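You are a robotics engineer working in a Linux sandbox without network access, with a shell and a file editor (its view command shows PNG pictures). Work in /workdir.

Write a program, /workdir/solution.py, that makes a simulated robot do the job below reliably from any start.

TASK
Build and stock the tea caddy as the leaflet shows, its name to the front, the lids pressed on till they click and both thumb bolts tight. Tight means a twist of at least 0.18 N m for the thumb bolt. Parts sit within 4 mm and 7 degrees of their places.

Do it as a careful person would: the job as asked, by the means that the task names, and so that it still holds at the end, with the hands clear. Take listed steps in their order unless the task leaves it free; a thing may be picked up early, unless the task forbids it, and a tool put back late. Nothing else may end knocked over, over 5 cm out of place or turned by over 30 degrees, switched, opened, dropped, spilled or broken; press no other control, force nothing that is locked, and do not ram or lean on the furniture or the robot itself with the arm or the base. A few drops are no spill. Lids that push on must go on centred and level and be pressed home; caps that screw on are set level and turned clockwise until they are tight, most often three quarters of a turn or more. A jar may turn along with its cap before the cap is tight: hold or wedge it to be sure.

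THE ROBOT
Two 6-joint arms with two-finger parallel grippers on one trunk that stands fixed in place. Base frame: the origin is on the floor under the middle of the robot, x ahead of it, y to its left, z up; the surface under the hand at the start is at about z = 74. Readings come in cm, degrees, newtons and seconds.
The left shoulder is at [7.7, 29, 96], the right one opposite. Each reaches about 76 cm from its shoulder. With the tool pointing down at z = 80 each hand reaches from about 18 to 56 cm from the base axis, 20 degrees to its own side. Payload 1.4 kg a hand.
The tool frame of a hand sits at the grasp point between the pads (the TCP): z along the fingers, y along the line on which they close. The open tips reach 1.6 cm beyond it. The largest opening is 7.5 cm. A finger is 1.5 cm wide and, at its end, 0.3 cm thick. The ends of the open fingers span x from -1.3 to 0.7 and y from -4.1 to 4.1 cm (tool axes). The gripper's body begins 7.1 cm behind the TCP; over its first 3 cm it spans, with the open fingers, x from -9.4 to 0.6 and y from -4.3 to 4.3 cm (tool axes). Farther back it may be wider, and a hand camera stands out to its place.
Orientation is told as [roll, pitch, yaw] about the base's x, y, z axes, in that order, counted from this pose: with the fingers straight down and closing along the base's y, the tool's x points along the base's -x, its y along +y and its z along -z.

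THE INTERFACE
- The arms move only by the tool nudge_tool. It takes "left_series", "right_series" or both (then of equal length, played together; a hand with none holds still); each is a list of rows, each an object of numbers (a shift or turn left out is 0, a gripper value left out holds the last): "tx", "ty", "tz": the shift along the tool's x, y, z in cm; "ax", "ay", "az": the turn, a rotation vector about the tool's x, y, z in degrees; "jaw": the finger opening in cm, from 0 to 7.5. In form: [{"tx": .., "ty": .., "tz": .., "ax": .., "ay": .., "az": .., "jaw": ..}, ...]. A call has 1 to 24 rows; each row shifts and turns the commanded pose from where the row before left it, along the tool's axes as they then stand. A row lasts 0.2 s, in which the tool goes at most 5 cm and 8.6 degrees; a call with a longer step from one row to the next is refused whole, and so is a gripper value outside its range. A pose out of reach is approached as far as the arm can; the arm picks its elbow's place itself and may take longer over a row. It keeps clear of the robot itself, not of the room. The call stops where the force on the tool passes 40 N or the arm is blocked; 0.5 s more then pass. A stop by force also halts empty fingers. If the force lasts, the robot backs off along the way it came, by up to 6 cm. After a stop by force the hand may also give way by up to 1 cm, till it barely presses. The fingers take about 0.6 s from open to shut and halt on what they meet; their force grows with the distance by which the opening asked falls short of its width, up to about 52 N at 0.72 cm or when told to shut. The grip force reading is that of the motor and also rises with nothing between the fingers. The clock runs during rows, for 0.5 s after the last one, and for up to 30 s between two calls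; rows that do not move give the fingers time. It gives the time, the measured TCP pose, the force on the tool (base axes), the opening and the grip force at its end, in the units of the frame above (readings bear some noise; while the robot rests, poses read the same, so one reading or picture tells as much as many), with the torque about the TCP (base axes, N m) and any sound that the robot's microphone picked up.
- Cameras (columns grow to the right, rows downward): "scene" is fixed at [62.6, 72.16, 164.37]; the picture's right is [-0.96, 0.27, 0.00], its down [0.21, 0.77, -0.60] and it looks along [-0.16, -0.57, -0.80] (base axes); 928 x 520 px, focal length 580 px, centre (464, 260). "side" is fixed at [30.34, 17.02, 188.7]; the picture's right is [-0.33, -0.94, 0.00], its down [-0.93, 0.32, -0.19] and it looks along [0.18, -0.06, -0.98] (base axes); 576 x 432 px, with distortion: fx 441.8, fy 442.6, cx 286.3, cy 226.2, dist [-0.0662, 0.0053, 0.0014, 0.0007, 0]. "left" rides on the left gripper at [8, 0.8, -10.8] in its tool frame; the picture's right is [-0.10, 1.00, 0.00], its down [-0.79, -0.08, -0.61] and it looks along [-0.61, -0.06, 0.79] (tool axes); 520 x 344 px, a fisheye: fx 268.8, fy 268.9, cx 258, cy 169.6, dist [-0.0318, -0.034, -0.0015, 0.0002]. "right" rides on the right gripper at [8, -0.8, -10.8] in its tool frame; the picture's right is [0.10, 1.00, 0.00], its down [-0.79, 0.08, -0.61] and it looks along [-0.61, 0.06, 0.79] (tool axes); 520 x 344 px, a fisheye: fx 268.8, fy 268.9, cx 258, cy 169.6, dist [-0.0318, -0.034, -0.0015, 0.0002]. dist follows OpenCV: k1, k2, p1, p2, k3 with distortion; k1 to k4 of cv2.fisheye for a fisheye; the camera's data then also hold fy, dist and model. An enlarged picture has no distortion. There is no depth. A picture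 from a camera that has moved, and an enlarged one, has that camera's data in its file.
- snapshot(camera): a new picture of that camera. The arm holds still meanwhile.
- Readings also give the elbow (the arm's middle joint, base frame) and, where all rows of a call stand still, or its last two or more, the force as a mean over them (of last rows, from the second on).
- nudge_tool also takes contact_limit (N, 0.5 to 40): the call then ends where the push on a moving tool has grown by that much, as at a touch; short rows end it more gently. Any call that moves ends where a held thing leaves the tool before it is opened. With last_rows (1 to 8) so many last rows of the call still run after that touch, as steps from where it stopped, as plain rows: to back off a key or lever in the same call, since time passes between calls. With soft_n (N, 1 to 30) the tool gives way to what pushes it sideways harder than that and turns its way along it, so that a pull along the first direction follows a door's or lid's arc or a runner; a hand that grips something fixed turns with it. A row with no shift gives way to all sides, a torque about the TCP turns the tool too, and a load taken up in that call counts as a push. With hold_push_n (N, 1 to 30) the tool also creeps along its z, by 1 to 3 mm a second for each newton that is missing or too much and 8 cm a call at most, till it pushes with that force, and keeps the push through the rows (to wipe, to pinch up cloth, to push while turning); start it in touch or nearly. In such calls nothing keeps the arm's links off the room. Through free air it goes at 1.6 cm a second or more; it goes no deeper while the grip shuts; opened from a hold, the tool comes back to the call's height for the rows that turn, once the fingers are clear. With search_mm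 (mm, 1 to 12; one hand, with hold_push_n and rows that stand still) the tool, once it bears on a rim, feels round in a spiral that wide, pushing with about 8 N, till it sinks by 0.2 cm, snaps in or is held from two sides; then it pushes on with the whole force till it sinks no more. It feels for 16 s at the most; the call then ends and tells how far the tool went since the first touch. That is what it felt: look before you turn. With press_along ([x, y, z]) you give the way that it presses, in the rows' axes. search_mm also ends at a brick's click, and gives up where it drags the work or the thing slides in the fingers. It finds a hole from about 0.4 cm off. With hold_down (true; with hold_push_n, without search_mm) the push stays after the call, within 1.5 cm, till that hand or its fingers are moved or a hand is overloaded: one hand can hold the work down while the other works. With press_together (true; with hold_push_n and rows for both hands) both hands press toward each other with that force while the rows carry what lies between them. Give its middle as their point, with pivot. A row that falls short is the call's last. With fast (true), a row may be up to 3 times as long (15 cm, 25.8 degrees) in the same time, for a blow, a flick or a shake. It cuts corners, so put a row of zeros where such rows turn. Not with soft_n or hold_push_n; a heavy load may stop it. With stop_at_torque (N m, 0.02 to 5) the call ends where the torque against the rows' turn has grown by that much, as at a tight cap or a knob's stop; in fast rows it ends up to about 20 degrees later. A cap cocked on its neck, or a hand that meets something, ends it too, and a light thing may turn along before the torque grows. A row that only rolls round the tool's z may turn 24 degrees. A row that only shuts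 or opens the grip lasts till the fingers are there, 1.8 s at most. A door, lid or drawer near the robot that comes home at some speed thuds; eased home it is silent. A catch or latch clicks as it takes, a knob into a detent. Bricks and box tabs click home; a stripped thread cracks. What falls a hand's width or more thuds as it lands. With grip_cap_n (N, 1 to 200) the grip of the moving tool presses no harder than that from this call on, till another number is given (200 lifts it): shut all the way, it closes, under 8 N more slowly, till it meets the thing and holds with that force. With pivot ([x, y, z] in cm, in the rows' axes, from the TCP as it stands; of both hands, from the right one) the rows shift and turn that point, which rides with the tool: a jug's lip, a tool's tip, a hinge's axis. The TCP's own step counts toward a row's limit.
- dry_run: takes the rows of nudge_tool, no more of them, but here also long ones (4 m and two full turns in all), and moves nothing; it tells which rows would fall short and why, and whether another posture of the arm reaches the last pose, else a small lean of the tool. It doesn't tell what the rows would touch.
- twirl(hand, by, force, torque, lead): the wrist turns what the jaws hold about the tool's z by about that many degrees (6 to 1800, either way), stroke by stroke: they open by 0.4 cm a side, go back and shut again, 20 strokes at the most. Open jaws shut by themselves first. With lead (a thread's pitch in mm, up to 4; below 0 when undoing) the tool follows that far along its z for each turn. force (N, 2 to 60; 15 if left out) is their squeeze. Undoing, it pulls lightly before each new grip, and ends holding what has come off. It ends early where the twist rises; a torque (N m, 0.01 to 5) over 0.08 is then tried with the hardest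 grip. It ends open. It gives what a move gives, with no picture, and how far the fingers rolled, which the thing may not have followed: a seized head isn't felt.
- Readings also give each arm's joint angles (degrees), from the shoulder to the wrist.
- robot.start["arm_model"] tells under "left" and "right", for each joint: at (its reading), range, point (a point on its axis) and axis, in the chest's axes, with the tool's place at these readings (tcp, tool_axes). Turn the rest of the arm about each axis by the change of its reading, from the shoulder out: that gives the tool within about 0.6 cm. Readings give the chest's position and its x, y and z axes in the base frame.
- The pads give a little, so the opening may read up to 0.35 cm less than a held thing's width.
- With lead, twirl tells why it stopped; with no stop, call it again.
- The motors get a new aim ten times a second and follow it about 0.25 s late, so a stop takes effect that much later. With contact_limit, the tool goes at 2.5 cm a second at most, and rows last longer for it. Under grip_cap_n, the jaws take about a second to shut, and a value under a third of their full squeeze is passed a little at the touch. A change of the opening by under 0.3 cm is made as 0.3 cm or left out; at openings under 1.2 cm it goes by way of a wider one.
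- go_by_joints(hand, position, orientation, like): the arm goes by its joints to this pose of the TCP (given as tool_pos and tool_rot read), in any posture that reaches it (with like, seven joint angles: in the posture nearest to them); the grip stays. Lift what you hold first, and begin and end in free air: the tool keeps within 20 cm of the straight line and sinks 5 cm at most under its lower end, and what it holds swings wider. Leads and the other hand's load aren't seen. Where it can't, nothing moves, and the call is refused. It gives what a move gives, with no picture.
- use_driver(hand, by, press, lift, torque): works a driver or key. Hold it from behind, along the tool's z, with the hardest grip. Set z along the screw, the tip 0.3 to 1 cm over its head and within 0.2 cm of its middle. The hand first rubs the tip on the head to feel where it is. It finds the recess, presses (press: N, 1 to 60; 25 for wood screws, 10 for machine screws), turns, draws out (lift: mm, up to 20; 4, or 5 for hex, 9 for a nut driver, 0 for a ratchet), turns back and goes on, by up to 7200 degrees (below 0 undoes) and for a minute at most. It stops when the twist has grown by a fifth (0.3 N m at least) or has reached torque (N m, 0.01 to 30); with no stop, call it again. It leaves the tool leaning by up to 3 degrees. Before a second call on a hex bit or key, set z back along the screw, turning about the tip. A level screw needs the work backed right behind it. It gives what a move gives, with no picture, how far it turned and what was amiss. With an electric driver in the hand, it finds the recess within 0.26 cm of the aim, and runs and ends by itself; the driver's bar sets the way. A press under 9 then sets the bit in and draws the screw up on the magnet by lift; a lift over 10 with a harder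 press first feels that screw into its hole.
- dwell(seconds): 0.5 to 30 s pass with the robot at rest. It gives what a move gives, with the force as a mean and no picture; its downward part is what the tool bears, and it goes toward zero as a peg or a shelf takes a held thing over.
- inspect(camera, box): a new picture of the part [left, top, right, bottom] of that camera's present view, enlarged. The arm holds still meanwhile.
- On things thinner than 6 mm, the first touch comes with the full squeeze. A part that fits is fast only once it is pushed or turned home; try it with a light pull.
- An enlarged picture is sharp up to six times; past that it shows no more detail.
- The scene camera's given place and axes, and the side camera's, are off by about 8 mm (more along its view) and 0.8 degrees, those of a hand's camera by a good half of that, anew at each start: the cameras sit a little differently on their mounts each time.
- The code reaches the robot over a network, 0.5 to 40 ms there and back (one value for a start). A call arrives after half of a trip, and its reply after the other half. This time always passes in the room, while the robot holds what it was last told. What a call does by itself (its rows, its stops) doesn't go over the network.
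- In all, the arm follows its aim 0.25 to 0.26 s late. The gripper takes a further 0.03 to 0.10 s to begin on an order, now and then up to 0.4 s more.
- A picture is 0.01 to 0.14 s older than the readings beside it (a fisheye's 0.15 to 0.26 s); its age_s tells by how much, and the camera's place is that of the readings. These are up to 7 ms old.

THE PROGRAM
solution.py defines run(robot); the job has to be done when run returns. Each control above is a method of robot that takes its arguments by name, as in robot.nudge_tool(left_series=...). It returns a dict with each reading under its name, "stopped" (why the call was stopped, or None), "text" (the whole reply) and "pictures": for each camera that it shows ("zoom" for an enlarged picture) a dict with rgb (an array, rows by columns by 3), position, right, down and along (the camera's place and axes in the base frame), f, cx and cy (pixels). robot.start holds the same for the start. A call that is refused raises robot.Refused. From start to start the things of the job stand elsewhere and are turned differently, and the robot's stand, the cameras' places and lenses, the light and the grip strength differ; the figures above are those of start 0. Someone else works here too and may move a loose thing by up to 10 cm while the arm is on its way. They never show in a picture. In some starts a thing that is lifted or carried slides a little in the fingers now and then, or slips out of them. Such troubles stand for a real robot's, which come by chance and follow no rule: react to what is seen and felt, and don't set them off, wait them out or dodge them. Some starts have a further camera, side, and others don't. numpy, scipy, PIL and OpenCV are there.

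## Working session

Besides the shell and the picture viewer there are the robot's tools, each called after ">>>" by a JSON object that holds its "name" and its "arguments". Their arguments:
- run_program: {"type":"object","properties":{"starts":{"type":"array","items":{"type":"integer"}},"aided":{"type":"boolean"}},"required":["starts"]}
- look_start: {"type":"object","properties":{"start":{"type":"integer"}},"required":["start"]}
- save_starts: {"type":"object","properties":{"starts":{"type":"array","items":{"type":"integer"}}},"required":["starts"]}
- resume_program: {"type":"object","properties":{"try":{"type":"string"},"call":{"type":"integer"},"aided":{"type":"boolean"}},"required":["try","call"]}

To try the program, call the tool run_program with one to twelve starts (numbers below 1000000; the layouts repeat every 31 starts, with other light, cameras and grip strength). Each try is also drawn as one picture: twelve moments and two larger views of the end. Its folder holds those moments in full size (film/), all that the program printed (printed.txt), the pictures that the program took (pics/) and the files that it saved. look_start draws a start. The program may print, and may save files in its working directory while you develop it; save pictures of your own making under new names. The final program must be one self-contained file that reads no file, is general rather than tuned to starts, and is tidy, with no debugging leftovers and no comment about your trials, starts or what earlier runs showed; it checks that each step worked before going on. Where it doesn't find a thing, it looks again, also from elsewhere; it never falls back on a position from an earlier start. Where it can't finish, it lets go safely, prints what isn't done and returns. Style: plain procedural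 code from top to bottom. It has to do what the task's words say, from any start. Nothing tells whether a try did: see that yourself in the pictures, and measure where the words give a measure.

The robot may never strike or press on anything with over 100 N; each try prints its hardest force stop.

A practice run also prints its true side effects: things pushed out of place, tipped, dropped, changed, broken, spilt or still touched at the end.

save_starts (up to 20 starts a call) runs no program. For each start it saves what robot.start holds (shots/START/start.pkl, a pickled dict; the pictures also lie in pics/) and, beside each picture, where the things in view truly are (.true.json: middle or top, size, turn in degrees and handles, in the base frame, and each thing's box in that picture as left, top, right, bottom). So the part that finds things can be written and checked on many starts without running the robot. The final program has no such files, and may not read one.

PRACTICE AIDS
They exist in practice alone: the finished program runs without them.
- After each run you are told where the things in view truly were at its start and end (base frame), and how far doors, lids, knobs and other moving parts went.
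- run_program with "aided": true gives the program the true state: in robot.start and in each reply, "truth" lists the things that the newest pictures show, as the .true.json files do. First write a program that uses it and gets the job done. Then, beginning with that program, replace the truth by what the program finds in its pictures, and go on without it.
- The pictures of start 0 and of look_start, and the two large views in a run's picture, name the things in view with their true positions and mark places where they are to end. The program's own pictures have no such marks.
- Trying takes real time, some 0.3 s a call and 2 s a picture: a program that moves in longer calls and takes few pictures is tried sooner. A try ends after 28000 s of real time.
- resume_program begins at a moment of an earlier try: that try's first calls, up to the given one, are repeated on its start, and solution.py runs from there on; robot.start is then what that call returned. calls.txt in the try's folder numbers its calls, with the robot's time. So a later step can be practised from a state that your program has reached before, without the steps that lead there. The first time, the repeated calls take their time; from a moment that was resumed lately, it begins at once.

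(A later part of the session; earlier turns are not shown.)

```bash
cd /workdir; wc -l src/*; cat build.sh; cat src/i_handle.py
```

```text
   182 src/a_head.py
   140 src/b_shapes.py
   205 src/c_vision.py
   263 src/d_belief.py
   130 src/e_motion.py
   258 src/f_find.py
   283 src/g_plan.py
   132 src/h_look.py
   454 src/i_handle.py
   103 src/j_bolts.py
    88 src/k_tray.py
    37 src/w_run.py
   134 src/x_dev.py
  2409 total
#!/bin/bash
# build.sh [dev file]: joins the parts into solution.py
cd /workdir; cat src/[a-w]_*.py > core.py
if [ -n "$1" ]; then cat core.py src/x_dev.py "$1" > solution.py; else cp core.py solution.py; fi
# ---------------------------------------------------------------- picking up and putting down

def foot_points(thing):
    """The corners of a thing's underside, in its own frame; of a round thing, two points on its axis."""
    low, high = thing["shape"]["low"], thing["shape"]["high"]
    if not thing["shape"]["symmetry"]:
        return np.array([0 * UP, 2 * UP])
    return np.array([(x, y, 0) for x in (low[0], high[0]) for y in (low[1], high[1])])


def is_long(thing):
    """Whether a thing's ends may lie outside the close view of a hand's camera."""
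    return thing["kind"] in ("bar", "long divider")


def play(thing, shift, turn, tip=0.0):
    """The doubt about a thing that may have shifted and turned a little."""
    turns = thing["shape"]["symmetry"] or has_fallen(thing)
    return np.array([shift, shift, shift if tip else 0, tip, tip, turn if turns else 0])


def sight(hand, thing):
    """Measures a thing that the hand has come to. False if it isn't where it was."""
    base, before, T = base_of(thing), remember(), thing["T"]
    for rider in with_riders(base)[1:]:
        if rider is thing or base["kind"] != "tray":
            loosen(rider, play(rider, 0.05, 0.3, 0.5))
    doubts, about = [play(base, 0.2, 1), play(base, 2, 10)], frame(middle_of(base))
    for from_side in (True,) if is_long(thing) or has_fallen(thing) else (False, True):
        if look(hand, thing, doubts, about, from_side, base) > 0.48:
            return norm(between(T, thing["T"]) / np.repeat([1.5, 10], 3)) < 1
        recall(before)
    if base is not thing and base["kind"] != "tray" and look(hand, base, doubts[:1], about, True) > 0.55:
        put(thing, thing["T"], None, play(thing, 0.3, 2))
    base_of(thing)["lost"] = True
    return False


def lies_as_believed(hand, thing):
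    """Looks which end of a fallen thing is its top. If it is the other one, the filter is put right."""
    T, model, scene = thing["T"], thing["shape"], whole_scene([thing])
    middle, upward = frame(model["middle"]), np.eye(3)[np.abs(T[2, :3]).argmax()]
    turned = T @ middle @ frame(R=rot(180 * upward)) @ inv(middle)
    P, lead = carry(T, np.random.default_rng(0).uniform(model["low"], model["high"], (1500, 3))), 0
    for view in [take_view(hand["side"])] + side_views(hand, focus_on(thing)):
        register(view)
        eye, uv = view["camera"]["T"][:3, 3], project(view, P)
        like = [likeness(sample(view["image"], uv[None])[0], render([dict(T=pose, shape=model)] + scene, eye,
                                                                    unit(P - eye))[0]) for pose in (T, turned)]
        lead += np.nansum((like[1] - like[0]) * in_picture(view, uv)) / len(P)
    if lead < 0.003 or thing["kind"] == "post":
        return True
    put(thing, turned, None, play(thing, 0.3, 2, 2))
    return False


def take_hold(hand, thing):
    """Shuts the fingers on a thing, which then rides with the hand. False if they don't close on it."""
    set_jaw(hand, 0, grip_cap_n=30 if is_stock(thing) else 200)
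    if not grips(hand, thing):
        return False
    if thing["on"]:
        loosen(base_of(thing), sliding(0.15, 0.5))
    # The fingers square the thing up and centre it between them.
    local = inv(hand["T"]) @ thing["T"]
    if thing["shape"]["symmetry"]:
        across = local[:3, np.abs(local[1, :3]).argmax()]
        turn = np.cross(across * np.sign(across[1]), [0, 1, 0])
    else:
        turn = np.cross(local[:3, 2], unit(local[:3, 2] * [1, 0, 1]))
    local = frame(PAD, rot(np.degrees(turn))) @ frame(-PAD) @ local
    off_centre = carry(local, thing["shape"]["middle"])[1]
    local[1, 3] -= off_centre - np.sign(off_centre) * TRAY_WALL * (thing["kind"] == "tray")
    put(thing, hand["T"] @ local, hand, np.array([0.15, 0.1, 0.15, 0.7, 1.2, 0.7]), hand["T"] @ frame(PAD))
    hand["holds"], thing["lost"] = thing, False
    return True


def put_in(thing, seat):
    put(thing, seat_pose(seat), seat["on"], play(thing, 0.05, 0.4))
    thing["sunk"] = seat["sunk"]


def let_go(hand, seat):
    """Opens the fingers a little, draws them off and looks whether the thing sits in the seat."""
    thing, hand["holds"] = hand["holds"], None
    set_jaw(hand, loose_opening(hand["width"]))
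    put_in(thing, seat)
    drive(hand, line(hand["T"], raised(hand["T"], grip_depth(thing) + 2)))
    return is_seated(hand, thing, seat)


def is_seated(hand, thing, seat):
    """Looks whether a thing that should be in this seat is there."""
    doubts = [play(thing, 0.07, 0.5, 0.7), play(thing, 0.6, 6, 6.0)] if seat["sunk"] else [play(thing, 0.3, 3)]
    borne = look(hand, thing, doubts, None, is_long(thing), jolted=not is_stock(thing))
    seated = has_clicked(thing) or borne > (0.28 if is_stock(thing) else 0.35) and max(off_seat(thing, seat)) < 0.35
    if seated and seat["sunk"]:
        put_in(thing, seat)
    return seated or not seat["sunk"]


def measure_held(hand, slip, from_side, jolted=False):
    """Measures how the held thing sits in the fingers, and where the things round it are."""
    thing = hand["holds"]
    # Between the pads, a part with flat faces can only slide and swivel.
    rock = 0.2 if thing["shape"]["symmetry"] else 1
    doubts = [slip * np.array([0.2, 0.04 * rock, 0.2, 0.4 * rock, 2.5, 0.4 * rock]),
              np.array([0.8, 0.1 * rock, 0.8, rock, 8, rock])]
    return look(hand, thing, doubts, hand["T"] @ frame(PAD), from_side or is_long(thing), jolted=jolted)


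def reach(move):
    """Comes down on a thing as planned and takes hold of it. False if that fails."""
    hand, thing, G, way, depth = (move[name] for name in ("hand", "thing", "G", "way", "depth"))
    hand["width"], opening = move["width"], wide_opening(move["width"])
    for height in (depth + 6, depth + 1):
        above = within_reach(hand, raised(thing["T"] @ G, height, way))
        moved = travel(hand, above, opening) if height > depth + 1 else drive(hand, line(hand["T"], above))
        if not (moved and sight(hand, thing)):
            return False
    if has_fallen(thing) and not lies_as_believed(hand, thing):
        return False
    H = thing["T"] @ G
    settle(hand, raised(H, depth + 0.6, way), within=0.15, tries=2)
    drive(hand, line(raised(H, depth + 0.6, way), H, 0.7))
    settle(hand, H, within=0.15, tries=3)
    if norm(between(H, hand["T"])[:3]) < 0.45:
        if has_fallen(thing) and LYING_GRIPS[thing["kind"]][2] < 0.3:
            press(hand, 2, 2)
        if take_hold(hand, thing):
            return True
    set_jaw(hand, opening)
    drive(hand, line(hand["T"], raised(H, depth + 1, way)))
    return False


def pick(move):
    """Picks a thing up as planned, and lifts it clear."""
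    hand, thing = move["hand"], move["thing"]
    park(STATE["hands"][OTHER[hand["side"]]], [move["H"], move["end"]])
    if base_of(thing)["lost"] or norm(between(thing["T"] @ move["G"], move["H"])[:3]) > 2 or not reach(move):
        return False
    rise = thing["sunk"] + 1.5 + np.clip(TABLE - corners_of(thing)[:, 2].min(), 0, 4)
    drive(hand, line(hand["T"], within_reach(hand, raised(hand["T"], rise)), 0.7))
    measure_held(hand, 1, False)
    return True


def hand_over(giver, seats):
    """Passes a thing that was picked up lying to the other hand. Gives the seat that it can go to, or None."""
    thing, failed = giver["holds"], []
    for _ in range(4):
        move = plan_hand_over(giver, thing, inv(thing["local"]), seats, failed)
        if move["cost"] == np.inf:
            break
        park(move["hand"], [move["offer"]])
        arrived = travel(giver, move["offer"])
        measure_held(giver, 2, False, True)
        if arrived and reach(move):
            giver["holds"] = None
            set_jaw(giver, wide_opening(giver["width"]))
            drive(giver, line(giver["T"], giver["T"] @ frame((0, 0, -8))))
            park(giver, [move["end"]])
            measure_held(move["hand"], 2, True, True)
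            return move["seat"]
        failed.append(move)
    return None


def held_at(hand, seat, height):
    """The hand's pose that has the held thing so high over its seat."""
    return raised(seat_pose(seat), height) @ inv(hand["holds"]["local"])


def off_seat(thing, seat):
    """How far a thing's underside is off its seat: sideways, and up."""
    feet = foot_points(thing)
    off = carry(thing["T"], feet) - carry(seat_pose(seat), feet)
    return norm(off[:, :2]).max(), off[:, 2].mean()


def has_clicked(thing):
    """Whether the thing is a lid that has been heard to snap in since it was picked up."""
    return thing["kind"] == "lid" and any(sound in STATE["heard"] for sound in ("snap", "click"))


def click_home(hand):
    """Presses a lid harder and harder till it is heard to snap in, and takes the push off again.

    A tilted hand that is just told to go down pushes outward too, and tips the tin. So each joint is led by as much
    as it gives way under an upright push; the wrist by no more than the robot allows before it takes it for blocked.
    """
    lid, side = hand["holds"], hand["side"]
    for most in np.repeat([[15, 9], [15, 7.5]], 3, axis=1):
        q = hand["on"]["q"]
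        give = np.degrees([(forward(q, side) - forward(q + 0.01 * a, side))[2, 3] for a in np.eye(6)]) / STIFFNESS
        for force in range(9, 34, 3):
            if has_clicked(lid) or not send(hand, [forward(q + np.clip(force * give, -most, most), side)] * 3):
                break
        send(hand, [forward(q, side)] * 2)
        if has_clicked(lid):
            return True
    return False


def touched(seat):
    """Allows for the push that a part may have given to what its seat is in."""
    if seat["on"]:
        loosen(base_of(seat["on"]), sliding(0.2, 0.7))


def wriggle(hand, seat):
    """Poses that let a divider down on a small helix, so that its ends find their slots under a light touch.

    Where it bears on a rim, the hand tends to skid away from the arm's foot; the poses lean against that.
    """
    inward, poses = unit((FOOT * [1, SIDE[hand["side"]], 1] - hand["T"][:3, 3]) * [1, 1, 0]), []
    for part in np.linspace(0, 1, 47)[1:]:
        angle, fade = 8 * np.pi * part, min(1, 8 * (1 - part))
        size, depth = min(3 * part, fade), np.interp(part, [0, 0.1, 0.85, 1], [-0.2, 0.15, 0.55, 0.9])
        aside = spin(0.6 * size * np.sin(1.5 * angle), 0.25 * size * np.array([np.cos(angle), np.sin(angle), 0]))
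        pose = held_at(hand, dict(seat, local=seat["local"] @ aside), max(seat["sunk"] - depth, 0))
        poses.append(raised(pose, 0.5 * fade * np.clip(depth, 0, 0.5), inward))
    return poses


def line_up(hand, seat):
    """Brings the held thing just over its seat's rim. False if it stays off to a side."""
    thing, sunk = hand["holds"], seat["sunk"]
    for _ in range(3):
        free = settle(hand, held_at(hand, seat, sunk + 0.4), carry(thing["local"], foot_points(thing)), 0.07, 5)
        measure_held(hand, 0.3 if free else 1, sunk > 0, not free)
        if off_seat(thing, seat)[0] < (0.12 if sunk else 0.4):
            break
    return off_seat(thing, seat)[0] < 0.4


def insert(hand, seat, early):
    """Lets the held thing down into its seat till it is early cm short of home. False if it won't go in."""
    thing, sunk = hand["holds"], seat["sunk"]
    entered, slotted = max(sunk - 0.9, early), "divider" in thing["kind"] and sunk > 0
    within = max(sunk - 0.45, entered + 0.35)
    for attempt in range(6):
        if line_up(hand, seat):
            straight = line(held_at(hand, seat, sunk + 0.4), held_at(hand, seat, entered), 0.35)
            drive(hand, wriggle(hand, seat) if slotted else straight, True)
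            # The robot's own search pushes hard enough to swivel a divider in the fingers, so there it comes last.
            if off_seat(thing, seat)[1] > within and (attempt > 3 or not slotted):
                press(hand, 8, search_mm=4)
                press(hand, 1, 8)
                touched(seat)
                measure_held(hand, 1, True, True)
            aside, height = off_seat(thing, seat)
            if has_clicked(thing) or aside < 0.5 and -0.5 < height < within:
                home = held_at(hand, seat, early or -0.4)
                drive(hand, line(held_at(hand, seat, max(height, early)), home, 0.5), True)
                touched(seat)
                if click_home(hand) if thing["kind"] == "lid" and sunk else off_seat(thing, seat)[1] < early + 0.35:
                    return True
        drive(hand, line(hand["T"], raised(hand["T"], max(sunk + 1.2 - off_seat(thing, seat)[1], 0.5))))
        touched(seat)
        measure_held(hand, 1, True, True)
        if joint_room(joints_for(hand, held_at(hand, seat, sunk + 0.4))) < 2.5:
            break
    return False


def carry_to(hand, seat):
    """Brings the held thing over a seat. Gives the seat turned as the thing will sit, and how early to let go."""
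    thing = hand["holds"]
    for _ in range(3):
        _, H, early = place_stance(hand, thing, seat_pose(seat), seat["sunk"], inv(thing["local"]))
        if H is None:
            break
        seat = dict(seat, local=seat["local"] @ inv(seat_pose(seat)) @ raised(H, -early) @ thing["local"])
        arrived = travel(hand, within_reach(hand, held_at(hand, seat, seat["sunk"] + 2.2)))
        measure_held(hand, 1, seat["sunk"] > 0, not arrived)
        if arrived and (seat["on"] is None or sight(hand, seat["on"])):
            return seat, early
        if seat["on"] and not relocate([base_of(seat["on"])["kind"]]):
            break
    return None, 0


def place(hand, seat):
    """Puts the held thing into a seat and looks whether it is in. If it won't go in, it stays in the hand."""
    seat, early = carry_to(hand, seat)
    return seat is not None and insert(hand, seat, early) and let_go(hand, seat)


def way_stations(thing, goal, seats):
    """Seats where a thing on its way to the goal can be left for a new grip."""
    kind = thing["kind"]
    if kind in ("long divider", "short divider", "bolt"):
        holder, places, sunk = HOLDERS[kind]
        spots = [seat for seat in seats if seat["kind"] == kind and seat is not goal]
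        spots += [dict(on=things_of(holder)[0], local=local, sunk=sunk) for local in places if kind != "bolt"]
        return [spot for spot in spots
                if all(norm((other["T"] - seat_pose(spot))[:2, 3]) > 1.5 for other in things_of(kind))]
    turn = heading(things_of("tray")[0]["T"][:, 0])
    return [dict(on=None, local=spin(turn, spot), sunk=0) for spot in free_spots(thing)]


def candidates(kind):
    return [thing for thing in known() if thing["kind"] == kind and not thing["done"] and not thing["lost"]]


def choose_move(seat, seats, failed):
    """The next move toward filling a seat, straight there or to a way station."""
    end, things = (seat_pose(seat), seat["sunk"]), candidates(seat["kind"])
    standing = [thing for thing in things if not has_fallen(thing)]
    moves = [dict(plan_move(thing, (thing["T"], thing["sunk"]), end, failed), seat=seat) for thing in standing]
    for thing in standing:
        for spot in way_stations(thing, seat, seats):
            stop, extra = (seat_pose(spot), spot["sunk"]), 1.2 if spot["sunk"] else 0.6
            if min(move["cost"] for move in moves) > 2.4:
                move = plan_move(thing, (thing["T"], thing["sunk"]), stop, failed)
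                if move["cost"] < np.inf:
                    moves.append(dict(move, cost=move["cost"] + extra + plan_move(thing, stop, end)["cost"], seat=spot))
    for thing in filter(has_fallen, things):
        if len(failed) > 1 or all(move["cost"] == np.inf for move in moves):
            moves.append(plan_fetch(thing, [seat] + way_stations(thing, seat, seats), failed))
    return min(moves, key=lambda move: move["cost"], default=dict(cost=np.inf))


def set_down(hand, origin):
    """Gets rid of a thing that would not go into its seat: back where it came from, or else somewhere safe."""
    thing = hand["holds"]
    on_table = [dict(on=None, local=frame(spot), sunk=0) for spot in free_spots(thing)]
    for seat in [origin] + way_stations(thing, None, []) + on_table:
        if hand["holds"]:
            place(hand, seat)


def find_dropped(hand, seats):
    """Looks where a thing has got to that slipped out: into one of these seats, or onto the table."""
    thing, hand["holds"] = hand["holds"], None
    T = thing["T"]
    set_jaw(hand, 7.5)
    drive(hand, line(hand["T"], within_reach(hand, raised(hand["T"], 4))))
    for seat in seats:
        if norm((seat_pose(seat) - T)[:2, 3]) < 3:
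            pose = min(alike(thing, seat_pose(seat)), key=lambda pose: norm(between(pose, T)[3:]))
            put(thing, pose, seat["on"], play(thing, 0.1, 1))
            thing["sunk"] = seat["sunk"]
            if look(hand, thing, [play(thing, 0.2, 2, 1)], None, True) > 0.5:
                return
    put(thing, spin(heading(T[:, 0]), (*T[:2, 3], TABLE)), None, sliding(3, 20))
    thing.update(sunk=0, lost=True)


def plan_drag(thing):
    """How to draw a thing in a little: the hand, its pose with the shut fingertips on the thing's top, and the shift.

    The stroke is too short to overturn a carton, and goes along its diagonal if it can.
    """
    hand = STATE["hands"]["left" if thing["T"][1, 3] > 0 else "right"]
    top, scene = np.r_[middle_of(thing)[:2], corners_of(thing)[:, 2].max()], known([thing])
    out = unit((top - FOOT * [1, SIDE[hand["side"]], 1]) * [1, 1, 0])
    shifts = [shift for shift in (rot([0, 0, aside]) @ out * -3.2 for aside in (0, 20, -20, 45, -45))
              if top[0] > STATE["front"] + 12
              and clearance([raised(frame(shift) @ thing["T"], 1)], surface(thing["shape"], 0.6), scene) > 0]
    shifts.sort(key=lambda shift: np.abs(shift @ thing["T"][:3, :3]).max() + shift @ out)
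    for along, shift in itertools.product([0] if has_fallen(thing) else np.arange(1.6, -1.5, -0.4), shifts):
        poses = [tool(top + along * out, heading(out) + yaw, tilt) @ spin(roll) @ frame(-FINGER[0][0] * UP)
                 for yaw in (0, -12, 12) for tilt in range(30, 75, 5) for roll in (0, 45, -45, 75, -75)]
        poses = [T for T in poses if stance(hand, [raised(frame(shift) @ T, -0.1)], 2, 0, scene)[1] is not None]
        H = stance(hand, poses, 2, 0, scene)[1]
        if H is not None:
            return hand, H, shift
    return None


def drag(thing):
    """Draws a flat-topped thing that can't be gripped toward the robot. False if no finger gets onto it."""
    plan = thing["shape"]["symmetry"] and (is_stock(thing) or has_fallen(thing)) and plan_drag(thing)
    if plan:
        hand, H, shift = plan
        start = middle_of(thing)
        park(STATE["hands"][OTHER[hand["side"]]], [H])
        if travel(hand, within_reach(hand, raised(H, 3)), 0) and sight(hand, thing):
            H = raised(frame(middle_of(thing) - start) @ H, -0.3)
            settle(hand, within_reach(hand, raised(H, 1.3)), within=0.2)
            drive(hand, line(hand["T"], H, 0.3) + line(H, frame(shift) @ H, 0.2), True)
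            drive(hand, line(hand["T"], raised(hand["T"], 3)))
            put(thing, frame(shift / 2) @ thing["T"], None, sliding(1, 8), frame(middle_of(thing)))
            sight(hand, thing)
    return bool(plan)


def sits_in(thing, seat):
    """Whether a thing that has been put down is where the seat wants it."""
    return not thing["lost"] and thing["on"] is seat["on"] and any(
        max(off_seat(thing, dict(seat, local=local))) < 0.35 for local in alike(thing, seat["local"]))


def carry_out(move):
    """Makes a move. Gives the seat that the thing has got into, or None."""
    thing, seat = move["thing"], move["seat"]
    origin, STATE["heard"] = dict(on=thing["on"], local=thing["local"], sunk=thing["sunk"]), ""
    try:
        if pick(move):
            seat = hand_over(move["hand"], move["choices"]) if "choices" in move else seat
            if seat and place(thing["on"], seat):
                return seat
            if is_held(thing):
                set_down(thing["on"], origin)
    except Dropped:
        find_dropped(thing["on"], [origin, move["seat"]])
        if has_clicked(thing) or thing["kind"] != "lid" and sits_in(thing, move["seat"]):
            return move["seat"]
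    return None


def fill(seat, seats):
    """Brings a part of the right kind into the seat. False if that can't be done."""
    failed, kind = [], seat["kind"]
    for thing in candidates(kind):
        if sits_in(thing, seat):
            thing["done"] = True
            return True
    for _ in range(30):
        relocate([kind, "tray"] + [HOLDERS[kind][0]] if kind in HOLDERS else [kind, "tray"])
        move = choose_move(seat, seats, failed)
        if any(move["cost"] > (4.5 if thing["T"][0, 3] > 72 else 99) and drag(thing) for thing in candidates(kind)):
            continue
        if move["cost"] == np.inf or len(failed) > 8:
            return False
        reached = carry_out(move)
        if reached is seat:
            move["thing"]["done"] = True
            return True
        if is_held(move["thing"]):
            return False
        failed += [] if reached else [move]
    return False


def all_seats():
    """Where the parts go, in the leaflet's order: on what, in which pose there, and how deep that sits."""
    tray = things_of("tray")[0]
    rows = [("long divider", tray, frame((0, 0, FLOOR)), RIM - FLOOR)]
    rows += [("short divider", tray, spin(90, (x, 0, FLOOR)), RIM - FLOOR) for x in (-PITCH, 0, PITCH)]
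    for y, kinds in ((-PITCH / 2, CARTONS), (PITCH / 2, TINS + ("beaker",))):
        rows += [(kind, tray, frame(((i - 1.5) * PITCH, y, FLOOR)), RIM - FLOOR) for i, kind in enumerate(kinds)]
    rows += [("lid", things_of(kind)[0], frame((0, 0, TIN_HEIGHT - 0.65)), 0.65) for kind in TINS]
    rows += [("post", tray, frame((x, 0, SOCKET_FLOOR)), RIM - SOCKET_FLOOR) for x in (-SOCKET, SOCKET)]
    rows += [("bar", tray, frame((0, 0, BAR_LEVEL)), BAR_RECESS)]
    rows += [("bolt", tray, frame((x, 0, THREAD_LEVEL)), BAR_LEVEL + BAR_HEIGHT - THREAD_LEVEL)
             for x in (-SOCKET, SOCKET)]
    return [dict(kind=kind, on=on, local=local, sunk=sunk) for kind, on, local, sunk in rows]
```

```bash
cd /workdir; cat src/g_plan.py src/e_motion.py
```

```text
# ---------------------------------------------------------------- planning grips and routes

# For each part: its width between the fingers, how low on it the fingertips go, and the places along it to hold.
GRIPS = {"long divider": (0.5, 1.1, (0, -3, 3, -6, 6, -9, 9)), "short divider": (0.5, 1.1, (-2.6, 2.6, -3.4, 3.4)),
         "lid": (1.8, 1.3, (0,)), "post": (2.2, 7.2, (0,)), "bar": (3.4, 0.45, (0, -3, 3, -6, 6)),
         "bolt": (2.6, BOLT_LENGTH + 0.2, (0,)), **{kind: (5.1, 3.1, (0, -1.2)) for kind in CARTONS},
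         **{kind: (5.1, 5.4, (0,)) for kind in TINS + ("beaker",)}, "tray": (1.1, FLOOR + 0.5, (0,))}
# Where a square grip has no room: how far aside, aslant and askew the hand may come, for the fingers to right the part.
ODD_GRIPS = {"bar": [(0.7 * i, -slant * i, 0) for slant in (0, 6, 11) for i in (-1, 1)],
             **{kind: [(0, 0, skew) for skew in (-10, 10, -18, 18)] for kind in CARTONS}}
# For parts that have fallen over: their width, the axis along which the fingers close, how far the fingertips go past
# the places to hold, and these places, which leave the top free.
LYING_GRIPS = {"long divider": (2.8, 2, 0.12, [(x, 0, 1.4) for x in (-3.5, 3.5, -8.5, 8.5)]),
               "short divider": (2.8, 2, 0.12, [(x, 0, 1.4) for x in (-3.5, 3.5)]),
               "bar": (2.0, 2, 0.85, [(x, 0, 1) for x in (-3, 3)]), "post": (2.2, 1, 0.7, [(0, 0, 2.5), (0, 0, 4.5)]),
               "bolt": (0.5, 1, 0.6, [(0, 0, 7.5)]), "lid": (5.1, 1, 0.5, [(0, 0, 0.8)]),
               **{kind: (5.1, 1, 0.85, [(0, 0, 2.0)]) for kind in TINS + ("beaker",)}}
PAD = np.array([-0.2, 0, 0.8])
HOVER, ARM_RADIUS = 0.7, 3.3
MEETING = (42, 0, 99)
SIGHT_LINE = np.c_[np.linspace((8, 0, -10.8), (1.5, 0, 1.5), 12), np.full(12, 0.5)]


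def grip_pose(tilt, along, tips):
    """The hand's pose in a part's frame."""
    G = tool((along, 0, 0), 0, tilt) @ frame(-PAD)
    return raised(G, tips - carry(G, [p for s in FINGER[:4] for p in finger_section(s, 0, 1)])[:, 2].min())


def is_stock(thing):
    return thing["kind"] in CARTONS + TINS + ("beaker",)


def wide_opening(width):
    return min(width + 2.4, 7.5)


def loose_opening(width):
    return max(width + 0.6, 1.6)


def grip_depth(thing):
    """How far the fingertips go down past a standing thing's top."""
    return thing["shape"]["high"][2] - GRIPS[thing["kind"]][1]


@functools.lru_cache(64)
def gripper_points(opening):
    """Points on the gripper, each with the room that it needs round it."""
    points = []
    for z in np.r_[1.65:-3.2:-0.45, -3.2:-6.4:-1.0]:
        back, front, thick = [np.interp(-z, [-s[0] for s in FINGER], [s[i] for s in FINGER]) for i in (1, 2, 3)]
        room = 0.08 + 0.06 * (1.65 - z)
        for part in np.linspace(0, 1, int((front - back) / (0.4 + room)) + 2):
            points += [(back + part * (front - back), sign * (opening / 2 + y), z, room)
                       for sign in (-1, 1) for y in (0, 0.3 + part * (thick - 0.3))]
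    points += [(x, y, z, 1.0) for x in np.linspace(-9.4, 0.6, 7) for y in np.linspace(-4.3, 4.3, 6) for z in (-7.1, -9)]
    points += [(x, y, z, 2.4) for x, z in ((8, -10.8), (8, -12.5), (4, -12.5)) for y in (-0.8, 0.8)]
    return np.array(points + [(-4.4, 0, -14, 4.8), (-4.4, 0, -18, 5.5)])


def clearance(poses, points, scene):
    """The least room, up to 2.5 cm, between the points (carried through the poses) and the table or the things."""
    P, room = np.vstack([carry(T, points[:, :3]) for T in poses]), np.tile(points[:, 3], len(poses))
    least = min(2.5, (P[:, 2] - TABLE - room).min())
    for thing in scene:
        Q, model = carry(inv(thing["T"]), P), thing["shape"]
        near = np.maximum(model["low"] - Q, Q - model["high"]).max(1) - room < least
        for solid in model["solids"] if near.any() else ():
            gap = (Q[near] @ solid["normals"].T - solid["limits"]).max(1)
            if solid["radius"]:
                gap = np.maximum(gap, norm(Q[near, :2] - solid["centre"]) - solid["radius"])
            least = min(least, (gap - room[near]).min())
    return least


def strain(hand, T):
    """How awkward a pose is for the arm; infinite if it is out of reach or nearly so."""
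    q = joints_for(hand, T)
    room = np.minimum(q - LOWEST, HIGHEST - q) * [1, 1, 0.45, 1, 1, 1]
    return (4 / room ** 1.5).sum() * 3 + abs(q[5]) / 300 if room.min() > 3 else np.inf


def arm_line(hand, T):
    """Points along an arm, from its shoulder to its fingertips, with the hand at T: a row for each link."""
    points = np.r_[linkage(joints_for(hand, T))[0] * [1, SIDE[hand["side"]], 1], [T[:3, 3]]]
    return np.linspace(points[:-1], points[1:], 8, axis=1)


def stance(hand, poses, rise, opening, scene, way=UP):
    """The best of these hand poses to come down on from rise above (or from another way), with its cost."""
    options = [(strain(hand, T), T) for T in poses]
    options = [(max(cost, strain(hand, raised(T, rise, way))), T) for cost, T in options if cost < np.inf]
    points, best = gripper_points(opening), (np.inf, None)
    for cost, T in sorted(options, key=FIRST):
        if cost >= best[0]:
            break
        # The arm shuns the plate by its readings, which differ from where it really is.
        shunned = dict(PLATE, T=T @ inv(forward(joints_for(hand, T), hand["side"])))
        if (clearance([raised(T, 2, way)], SIGHT_LINE, [PLATE]) > 0
                and clearance([raised(T, step, way) for step in (0, 1, 2.5, rise)], points, scene + [shunned]) > 0):
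            room = clearance([np.eye(4)], np.c_[arm_line(hand, T)[1:3].reshape(-1, 3), [ARM_RADIUS] * 16], scene)
            cost += max(0, 1.5 - room) if room > 0 else np.inf
            cost += 0.6 * max(0, 1 - clearance([raised(T, 2, way)], points, scene))
            cost += max(0, 0.7 - clearance([T], points[points[:, 2] < -3], [PLATE, shunned]))
            best = min(best, (cost, T), key=FIRST)
    return best


def seat_pose(seat):
    return seat["on"]["T"] @ seat["local"] if seat["on"] else seat["local"]


def alike(thing, T):
    """The poses that come to the same for this thing."""
    return [T @ spin(turn) for turn in range(0, 360, thing["shape"]["symmetry"] or 15)]


def nearby(T, but):
    return [thing for thing in known(but) if np.min(norm(corners_of(thing) - T[:3, 3])) < 34]


def pick_stance(hand, thing, T, sunk, G):
    return stance(hand, [pose @ G for pose in alike(thing, T)], max(sunk, grip_depth(thing)) + 1.5,
                  wide_opening(GRIPS[thing["kind"]][0]), nearby(T, [thing]) + [dict(T=T, shape=thing["shape"])])


def place_stance(hand, thing, T, sunk, G):
    """Like stance, but it may let go of a part a little early where the fingers have no room; gives that too."""
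    for early in (0, 0.6, 1.2, 1.7) if sunk > 2 and is_stock(thing) else (0,):
        cost, H = stance(hand, [raised(pose, early) @ G for pose in alike(thing, T)], sunk + HOVER + 1 - early,
                         loose_opening(GRIPS[thing["kind"]][0]), nearby(T, [thing]))
        if H is not None:
            return cost + 0.5 * early, H, early
    return np.inf, None, 0


def like_failed(H, failed):
    """What a hand's pose costs for being like those of moves that have failed."""
    return sum(np.exp(-norm(between(H, move["H"]) / np.repeat([3, 15], 3))) for move in failed)


def new_move(cost, hand, thing, T, H, end):
    """A move: the hand is to grip the thing (then at T) at H, coming from its top, and to let go at end."""
    return dict(cost=cost, hand=hand, thing=thing, H=H, G=inv(T) @ H, end=end, way=UP,
                width=GRIPS[thing["kind"]][0], depth=grip_depth(thing))


def plan_move(thing, start, end, failed=()):
    """The cheapest way to take a thing in one go from start to end, each a (pose, depth)."""
    width, tips, places = GRIPS[thing["kind"]]
    best = dict(cost=np.inf)
    grips = sorted((abs(tilt - 10) / 35 + abs(along) / (2 if width > 5 else 9), tilt, along)
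                   for tilt in range(-30, 70, 5) for along in places)
    for (cost, tilt, along), hand in itertools.product(grips, STATE["hands"].values()):
        foot = FOOT * [1, SIDE[hand["side"]], 1]
        if cost >= best["cost"] or max(norm((T[:3, 3] - foot)[:2]) for T, _ in (start, end)) > 74 + abs(along):
            continue
        G, placing = grip_pose(tilt, along, tips), None
        for aside, slant, skew in [(0, 0, 0)] + ODD_GRIPS.get(thing["kind"], []):
            odd = frame((0, aside, tips + 0.045 * abs(slant)), rot([slant, 0, skew])) @ frame(-tips * UP)
            total = cost + abs(aside) / 4 + abs(slant) / 20 + abs(skew) / 15
            taking, H = pick_stance(hand, thing, *start, odd @ G) if total < best["cost"] else (np.inf, None)
            if total + taking < best["cost"]:
                placing = placing or place_stance(hand, thing, *end, G)
                total += taking + placing[0] + like_failed(H, failed)
                if total < best["cost"]:
                    best = new_move(total, hand, thing, start[0], H, placing[1])
    return best


def plan_hand_over(giver, thing, G, seats, failed=()):
    """How the other hand can take over a thing held at G, from its top, for the first of these seats that it can fill.

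    The move also has the seat, and the pose in which the giver offers the thing.
    """
    taker, (width, tips, places) = STATE["hands"][OTHER[giver["side"]]], GRIPS[thing["kind"]]
    offers = [tool(MEETING, yaw, tilt, roll) for yaw, tilt, roll in itertools.product(
        range(-120, 121, 20), range(-60, 76, 22), range(-75, 76, 25))]
    offers = [(strain(giver, H) + lean(H @ inv(G)) / 50, H) for H in offers]
    offers = sorted((offer for offer in offers if offer[0] < np.inf), key=FIRST)[:60:2]
    body, best = gripper_points(7.5)[gripper_points(7.5)[:, 2] < -5], dict(cost=np.inf)
    for seat in seats:
        grips = []
        for tilt, along in itertools.product(range(-20, 55, 10), places):
            grip = grip_pose(tilt, along, tips)
            cost, end, _ = place_stance(taker, thing, seat_pose(seat), seat["sunk"], grip)
            grips += [(cost + abs(tilt - 10) / 35 + abs(along) / 9, grip, end)] if cost < np.inf else []
        for (offering, offer), (placing, grip, end) in itertools.product(offers, sorted(grips, key=FIRST)[:10]):
            if offering + placing < best["cost"]:
                T = offer @ inv(G)
                scene = arm_bodies(dict(giver, T=offer, on=dict(q=joints_for(giver, offer)),
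                                        shape=gripper_shape(LYING_GRIPS[thing["kind"]][0] + 1)))
                cost, H = stance(taker, [pose @ grip for pose in alike(thing, T)], grip_depth(thing) + 4,
                                 wide_opening(width), scene, T[:3, 2])
                if H is not None:
                    cost += offering + placing + 2.5 - clearance([H], body, scene) + 3 * like_failed(H, failed)
                    move = dict(new_move(cost, taker, thing, T, H, end), way=T[:3, 2], offer=offer, seat=seat)
                    best = min(best, move, key=lambda move: move["cost"])
        if best["cost"] < np.inf:
            break
    return best


def plan_fetch(thing, seats, failed):
    """How to pick up a thing that has fallen over, so that the other hand can take it for one of these seats."""
    width, axis, past, places = LYING_GRIPS[thing["kind"]]
    across, scene, options = thing["T"][:3, axis], nearby(thing["T"], [thing]), []
    along = unit(np.cross(across, UP))
    for hand, place, flip in itertools.product(STATE["hands"].values(), places, (0, 180)):
        T, stances = frame(carry(thing["T"], place), np.c_[along, across, np.cross(along, across)]), []
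        for skew, roll, tilt in itertools.product((0, -15, 15), (0, -20, 20) if is_stock(thing) else (0,),
                                                  range(-20, 60, 10)):
            H = T @ spin(flip + skew) @ frame(R=rot([roll, 0, 0])) @ grip_pose(tilt, 0, -past)
            cost = abs(tilt - 10) / 35 + abs(skew) / 10 + abs(roll) / 25 + like_failed(H, failed)
            stances.append((cost + stance(hand, [H], 5, wide_opening(width), scene)[0], hand, H))
        options += [option for option in [min(stances, key=FIRST)] if option[0] < np.inf]
    best = dict(cost=np.inf)
    for cost, hand, H in sorted(options, key=FIRST)[:4]:
        onward = plan_hand_over(hand, thing, inv(thing["T"]) @ H, seats)
        if onward["cost"] < np.inf:
            cost += onward["cost"] / 2 + (onward["seat"] is not seats[0])
            move = dict(new_move(cost, hand, thing, thing["T"], H, onward["offer"]), seat=onward["seat"], choices=seats,
                        width=width, depth=corners_of(thing)[:, 2].max() - H[2, 3] + 1.5)
            best = min(best, move, key=lambda move: move["cost"])
    return best


def free_spots(thing):
    """Free places on the table to put a thing down for the other hand, the handiest first."""
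    others = known([thing])
    spots = np.array([(x, y, TABLE) for x in np.arange(STATE["front"] + 3.5, things_of("tray")[0]["T"][0, 3] + 6, 2)
                      for y in np.arange(-36, 37, 2)])
    room = np.full(len(spots), 9.0)
    for other in others:
        Q, model = carry(inv(other["T"]), spots), other["shape"]
        room = np.minimum(room, norm((Q - np.clip(Q, model["low"], model["high"]))[:, :2]))
    far = np.maximum(*[norm((spots - FOOT * [1, sign, 1])[:, :2]) for sign in (-1, 1)])
    merit = room - 0.8 * np.maximum(far - 46, 0) - np.maximum(28 - spots[:, 0], 0)
    merit[room < thing["shape"]["high"][0] + 2.2] = -np.inf
    chosen = []
    while len(chosen) < 6 and merit.max() > -np.inf:
        chosen.append(spots[merit.argmax()])
        merit[norm(spots - chosen[-1]) < 5] = -np.inf
    return chosen


def within_reach(hand, T, most_x=np.inf):
    """The pose drawn in toward the arm's foot as far as it has to be."""
    inward = unit((FOOT * [1, SIDE[hand["side"]], 1] - T[:3, 3]) * [1, 1, 0])
    for pull in range(30):
        drawn = frame(pull * inward) @ T
        if drawn[0, 3] < most_x and joint_room(joints_for(hand, drawn)) > 2:
            return drawn
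    return T


def route(hand, goal):
    """The lowest way to the goal that is clear: up, round in front of the leaflet, and down."""
    held, start = hand["holds"], hand["T"]
    points = gripper_points(hand["opening"])
    if held:
        load = surface(held["shape"], 0.3)
        points = np.r_[points, np.c_[carry(held["local"], load[:, :3]), load[:, 3]]]
    scene = known(with_riders(held) if held else ()) + [STATE["hands"][OTHER[hand["side"]]], PLATE]
    tray = things_of("tray")[0]
    most_x = tray["T"][0, 3] + 9 if tray["known"] else np.inf
    best = (-np.inf, None)
    for way, height in itertools.product((swing, by_joints), np.arange(min(start[2, 3], goal[2, 3]), 114, 2)):
        if best[0] > (1.3 if way is swing else 0.5):
            break
        above = [raised(T, max(0, height - T[2, 3])) for T in (start, goal)]
        ends = [within_reach(hand, T) for T in above]
        inner = [within_reach(hand, T, most_x) for T in ends]
        across = (line(ends[0], inner[0], 3) + [within_reach(hand, T, most_x) for T in way(hand, *inner)]
                  + line(inner[1], ends[1], 3))
        up, down = line(start, ends[0], 2) + ends[:1], ends[1:] + line(ends[1], goal, 2)
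        if min(joint_room(joints_for(hand, T)) for T in across) > 0:
            room = min(clearance(ends[:1] + across, points, scene), clearance(up + down, points, scene) + 1.6)
            best = max(best, (room, up + across + down), key=FIRST)
    return best[1]


# ---------------------------------------------------------------- moving the arms

# How far each joint's command has to lead before friction lets the joint follow, and its torque (N m) per degree.
FRICTION = np.array([0.22, 0.85, 0.52, 0.35, 0.36, 0.3])
STIFFNESS = np.radians([80, 80, 80, 10, 10, 10])


class Dropped(Exception):
    """The held thing has left the fingers."""


def grips(hand, thing):
    """Whether the fingers stand as far apart as the thing is wide where they are to hold it."""
    return max(hand["width"] - 0.5, 0.08) < hand["opening"] < hand["width"] + (0.8 if thing["kind"] == "tray" else 0.4)


def nudge(hand, rows, **options):
    """Plays rows on one hand. False if the arm was stopped or fell short."""
    reply = call("nudge_tool", **{hand["side"] + "_series": rows}, **options)
    stopped = reply["stopped"] or "out of reach" in reply["text"]
    if stopped or "hold_push_n" in options:
        hand.update(aim=hand["on"]["read"], adrift=True)
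    if hand["holds"] and not grips(hand, hand["holds"]):
        raise Dropped
    return not stopped


def rows_through(start, poses, pace):
    rows = []
    for pose in poses:
        step = between(start, pose)
        count = int(max(1, np.ceil(norm(step[:3]) / 4.9), np.ceil(norm(step[3:]) / 8.4 / pace)))
        for i in range(count):
            shift = rot(step[3:] * i / count).T @ step[:3]
            rows.append(dict(zip(("tx", "ty", "tz", "ax", "ay", "az"), map(float, np.r_[shift, step[3:]] / count))))
        start = pose
    return rows


def send(hand, poses, jaw=None, **options):
    """Commands the poses, a row each. False if the arm was stopped or fell short."""
    rows = rows_through(hand["aim"], poses, 3 if options.get("fast") else 1)
    if jaw is not None:
        rows[0]["jaw"] = float(np.clip(jaw, 0, 7.5))
    hand["aim"] = poses[-1]
    return all(nudge(hand, rows[first:first + 24], **options) for first in range(0, len(rows), 24))


def drive(hand, path, touching=False, jaw=None, repeats=2, **options):
    """Takes the hand through these true poses, leading each joint by its friction. False if it doesn't get there.

    Unless it is touching something, where the joints come to rest also tells where the command really lies.
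    """
    side, arm = hand["side"], hand["on"]
    q = start = arm["q"]
    way, poses = np.zeros(6), []
    for T in path:
        target = joints_for(hand, T)
        # Where the elbow can't stretch any farther, the hand is to fall short rather than sink.
        target = np.clip(target + max(LOWEST[2] - target[2], 0) * np.array([0, -0.5, 1, -0.5, 0, 0]), LOWEST, HIGHEST)
        moving = np.abs(target - q) > 0.08
        way, q = np.where(moving, np.sign(target - q), way), np.where(moving, target, q)
        poses.append(forward(np.clip(q + way * FRICTION, LOWEST - 0.9, HIGHEST + 0.9), side))
    if not send(hand, poses + poses[-1:], jaw, **options):
        return False
    if touching:
        return True
    miss = (forward(q, side) - arm["read"])[:3, 3]
    far = norm(miss) > 0.9
    if far and unit(miss) @ STATE["reply"][side + "_ft_force"] < -9:
        return False
    trust = 0.9 if far or hand["adrift"] else 0.7 if norm(q - start) > 15 else 0.45
    hand.update(aim=forward(inverse(hand["aim"], side) + trust * (arm["q"] - q), side), adrift=far)
    if far and repeats:
        return drive(hand, line(hand["T"], path[-1]), repeats=repeats - 1)
    return norm((hand["T"] - path[-1])[:3, 3]) < 1.5


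def line(A, B, step=1.0, turn=4.0):
    """Poses on the straight way from A to B."""
    motion = between(A, B)
    count = int(max(1, np.ceil(norm(motion[:3]) / step), np.ceil(norm(motion[3:]) / turn)))
    return [A @ screw(motion * (i + 1) / count) for i in range(count)]


def settle(hand, T, points=((0, 0, 0),), within=0.08, tries=4):
    """Corrects the hand till these points (in its frame) are where they would be with the hand at T.

    False if something keeps it from there.
    """
    for _ in range(tries):
        if norm((carry(hand["T"], points) - carry(T, points)) * [1, 1, 0.4]).max() < within:
            break
        if not drive(hand, line(hand["T"], T)):
            return False
    return True


def press(hand, force, rows=3, **options):
    """Pushes straight down with this force."""
    nudge(hand, [{"tz": 0.0}] * rows, hold_push_n=force, press_along=(-hand["T"][2, :3]).tolist(), **options)


def set_jaw(hand, opening, **options):
    send(hand, [hand["aim"]], opening, **options)


def swing(hand, A, B, step=3.5):
    """Poses from A to B on an arc round the arm's foot, easing in and out."""
    foot, ends = FOOT * [1, SIDE[hand["side"]], 0], []
    for T in (A, B):
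        out, (yaw, tilt, roll) = T[:3, 3] - foot, tool_angles(T)
        ends.append(np.array([norm(out[:2]), heading(out), out[2], wrap(yaw - heading(out)), tilt, roll]))
    change = ends[1] - ends[0]
    length = norm([change[0], np.radians(change[1]) * max(ends[0][0], ends[1][0]), change[2]])
    count = int(max(length / step, norm([change[1] + change[3], change[4], change[5]]) / 6.5)) + 3
    speed = np.minimum(np.minimum(np.arange(count), np.arange(count)[::-1]) + 0.6, 2)
    poses = []
    for part in np.cumsum(speed) / speed.sum():
        radius, turn, z, yaw, tilt, roll = ends[0] + part * change
        poses.append(tool(foot + rot([0, 0, turn]) @ [radius, 0, z], turn + yaw, tilt, roll))
    return poses


def by_joints(hand, A, B):
    """Poses from A to B with all joints turning evenly."""
    a, b = joints_for(hand, A), joints_for(hand, B)
    return [true_pose(hand["side"], q, hand["on"]["errors"]) for q in np.linspace(a, b, int(norm(b - a) / 5) + 2)[1:]]
```

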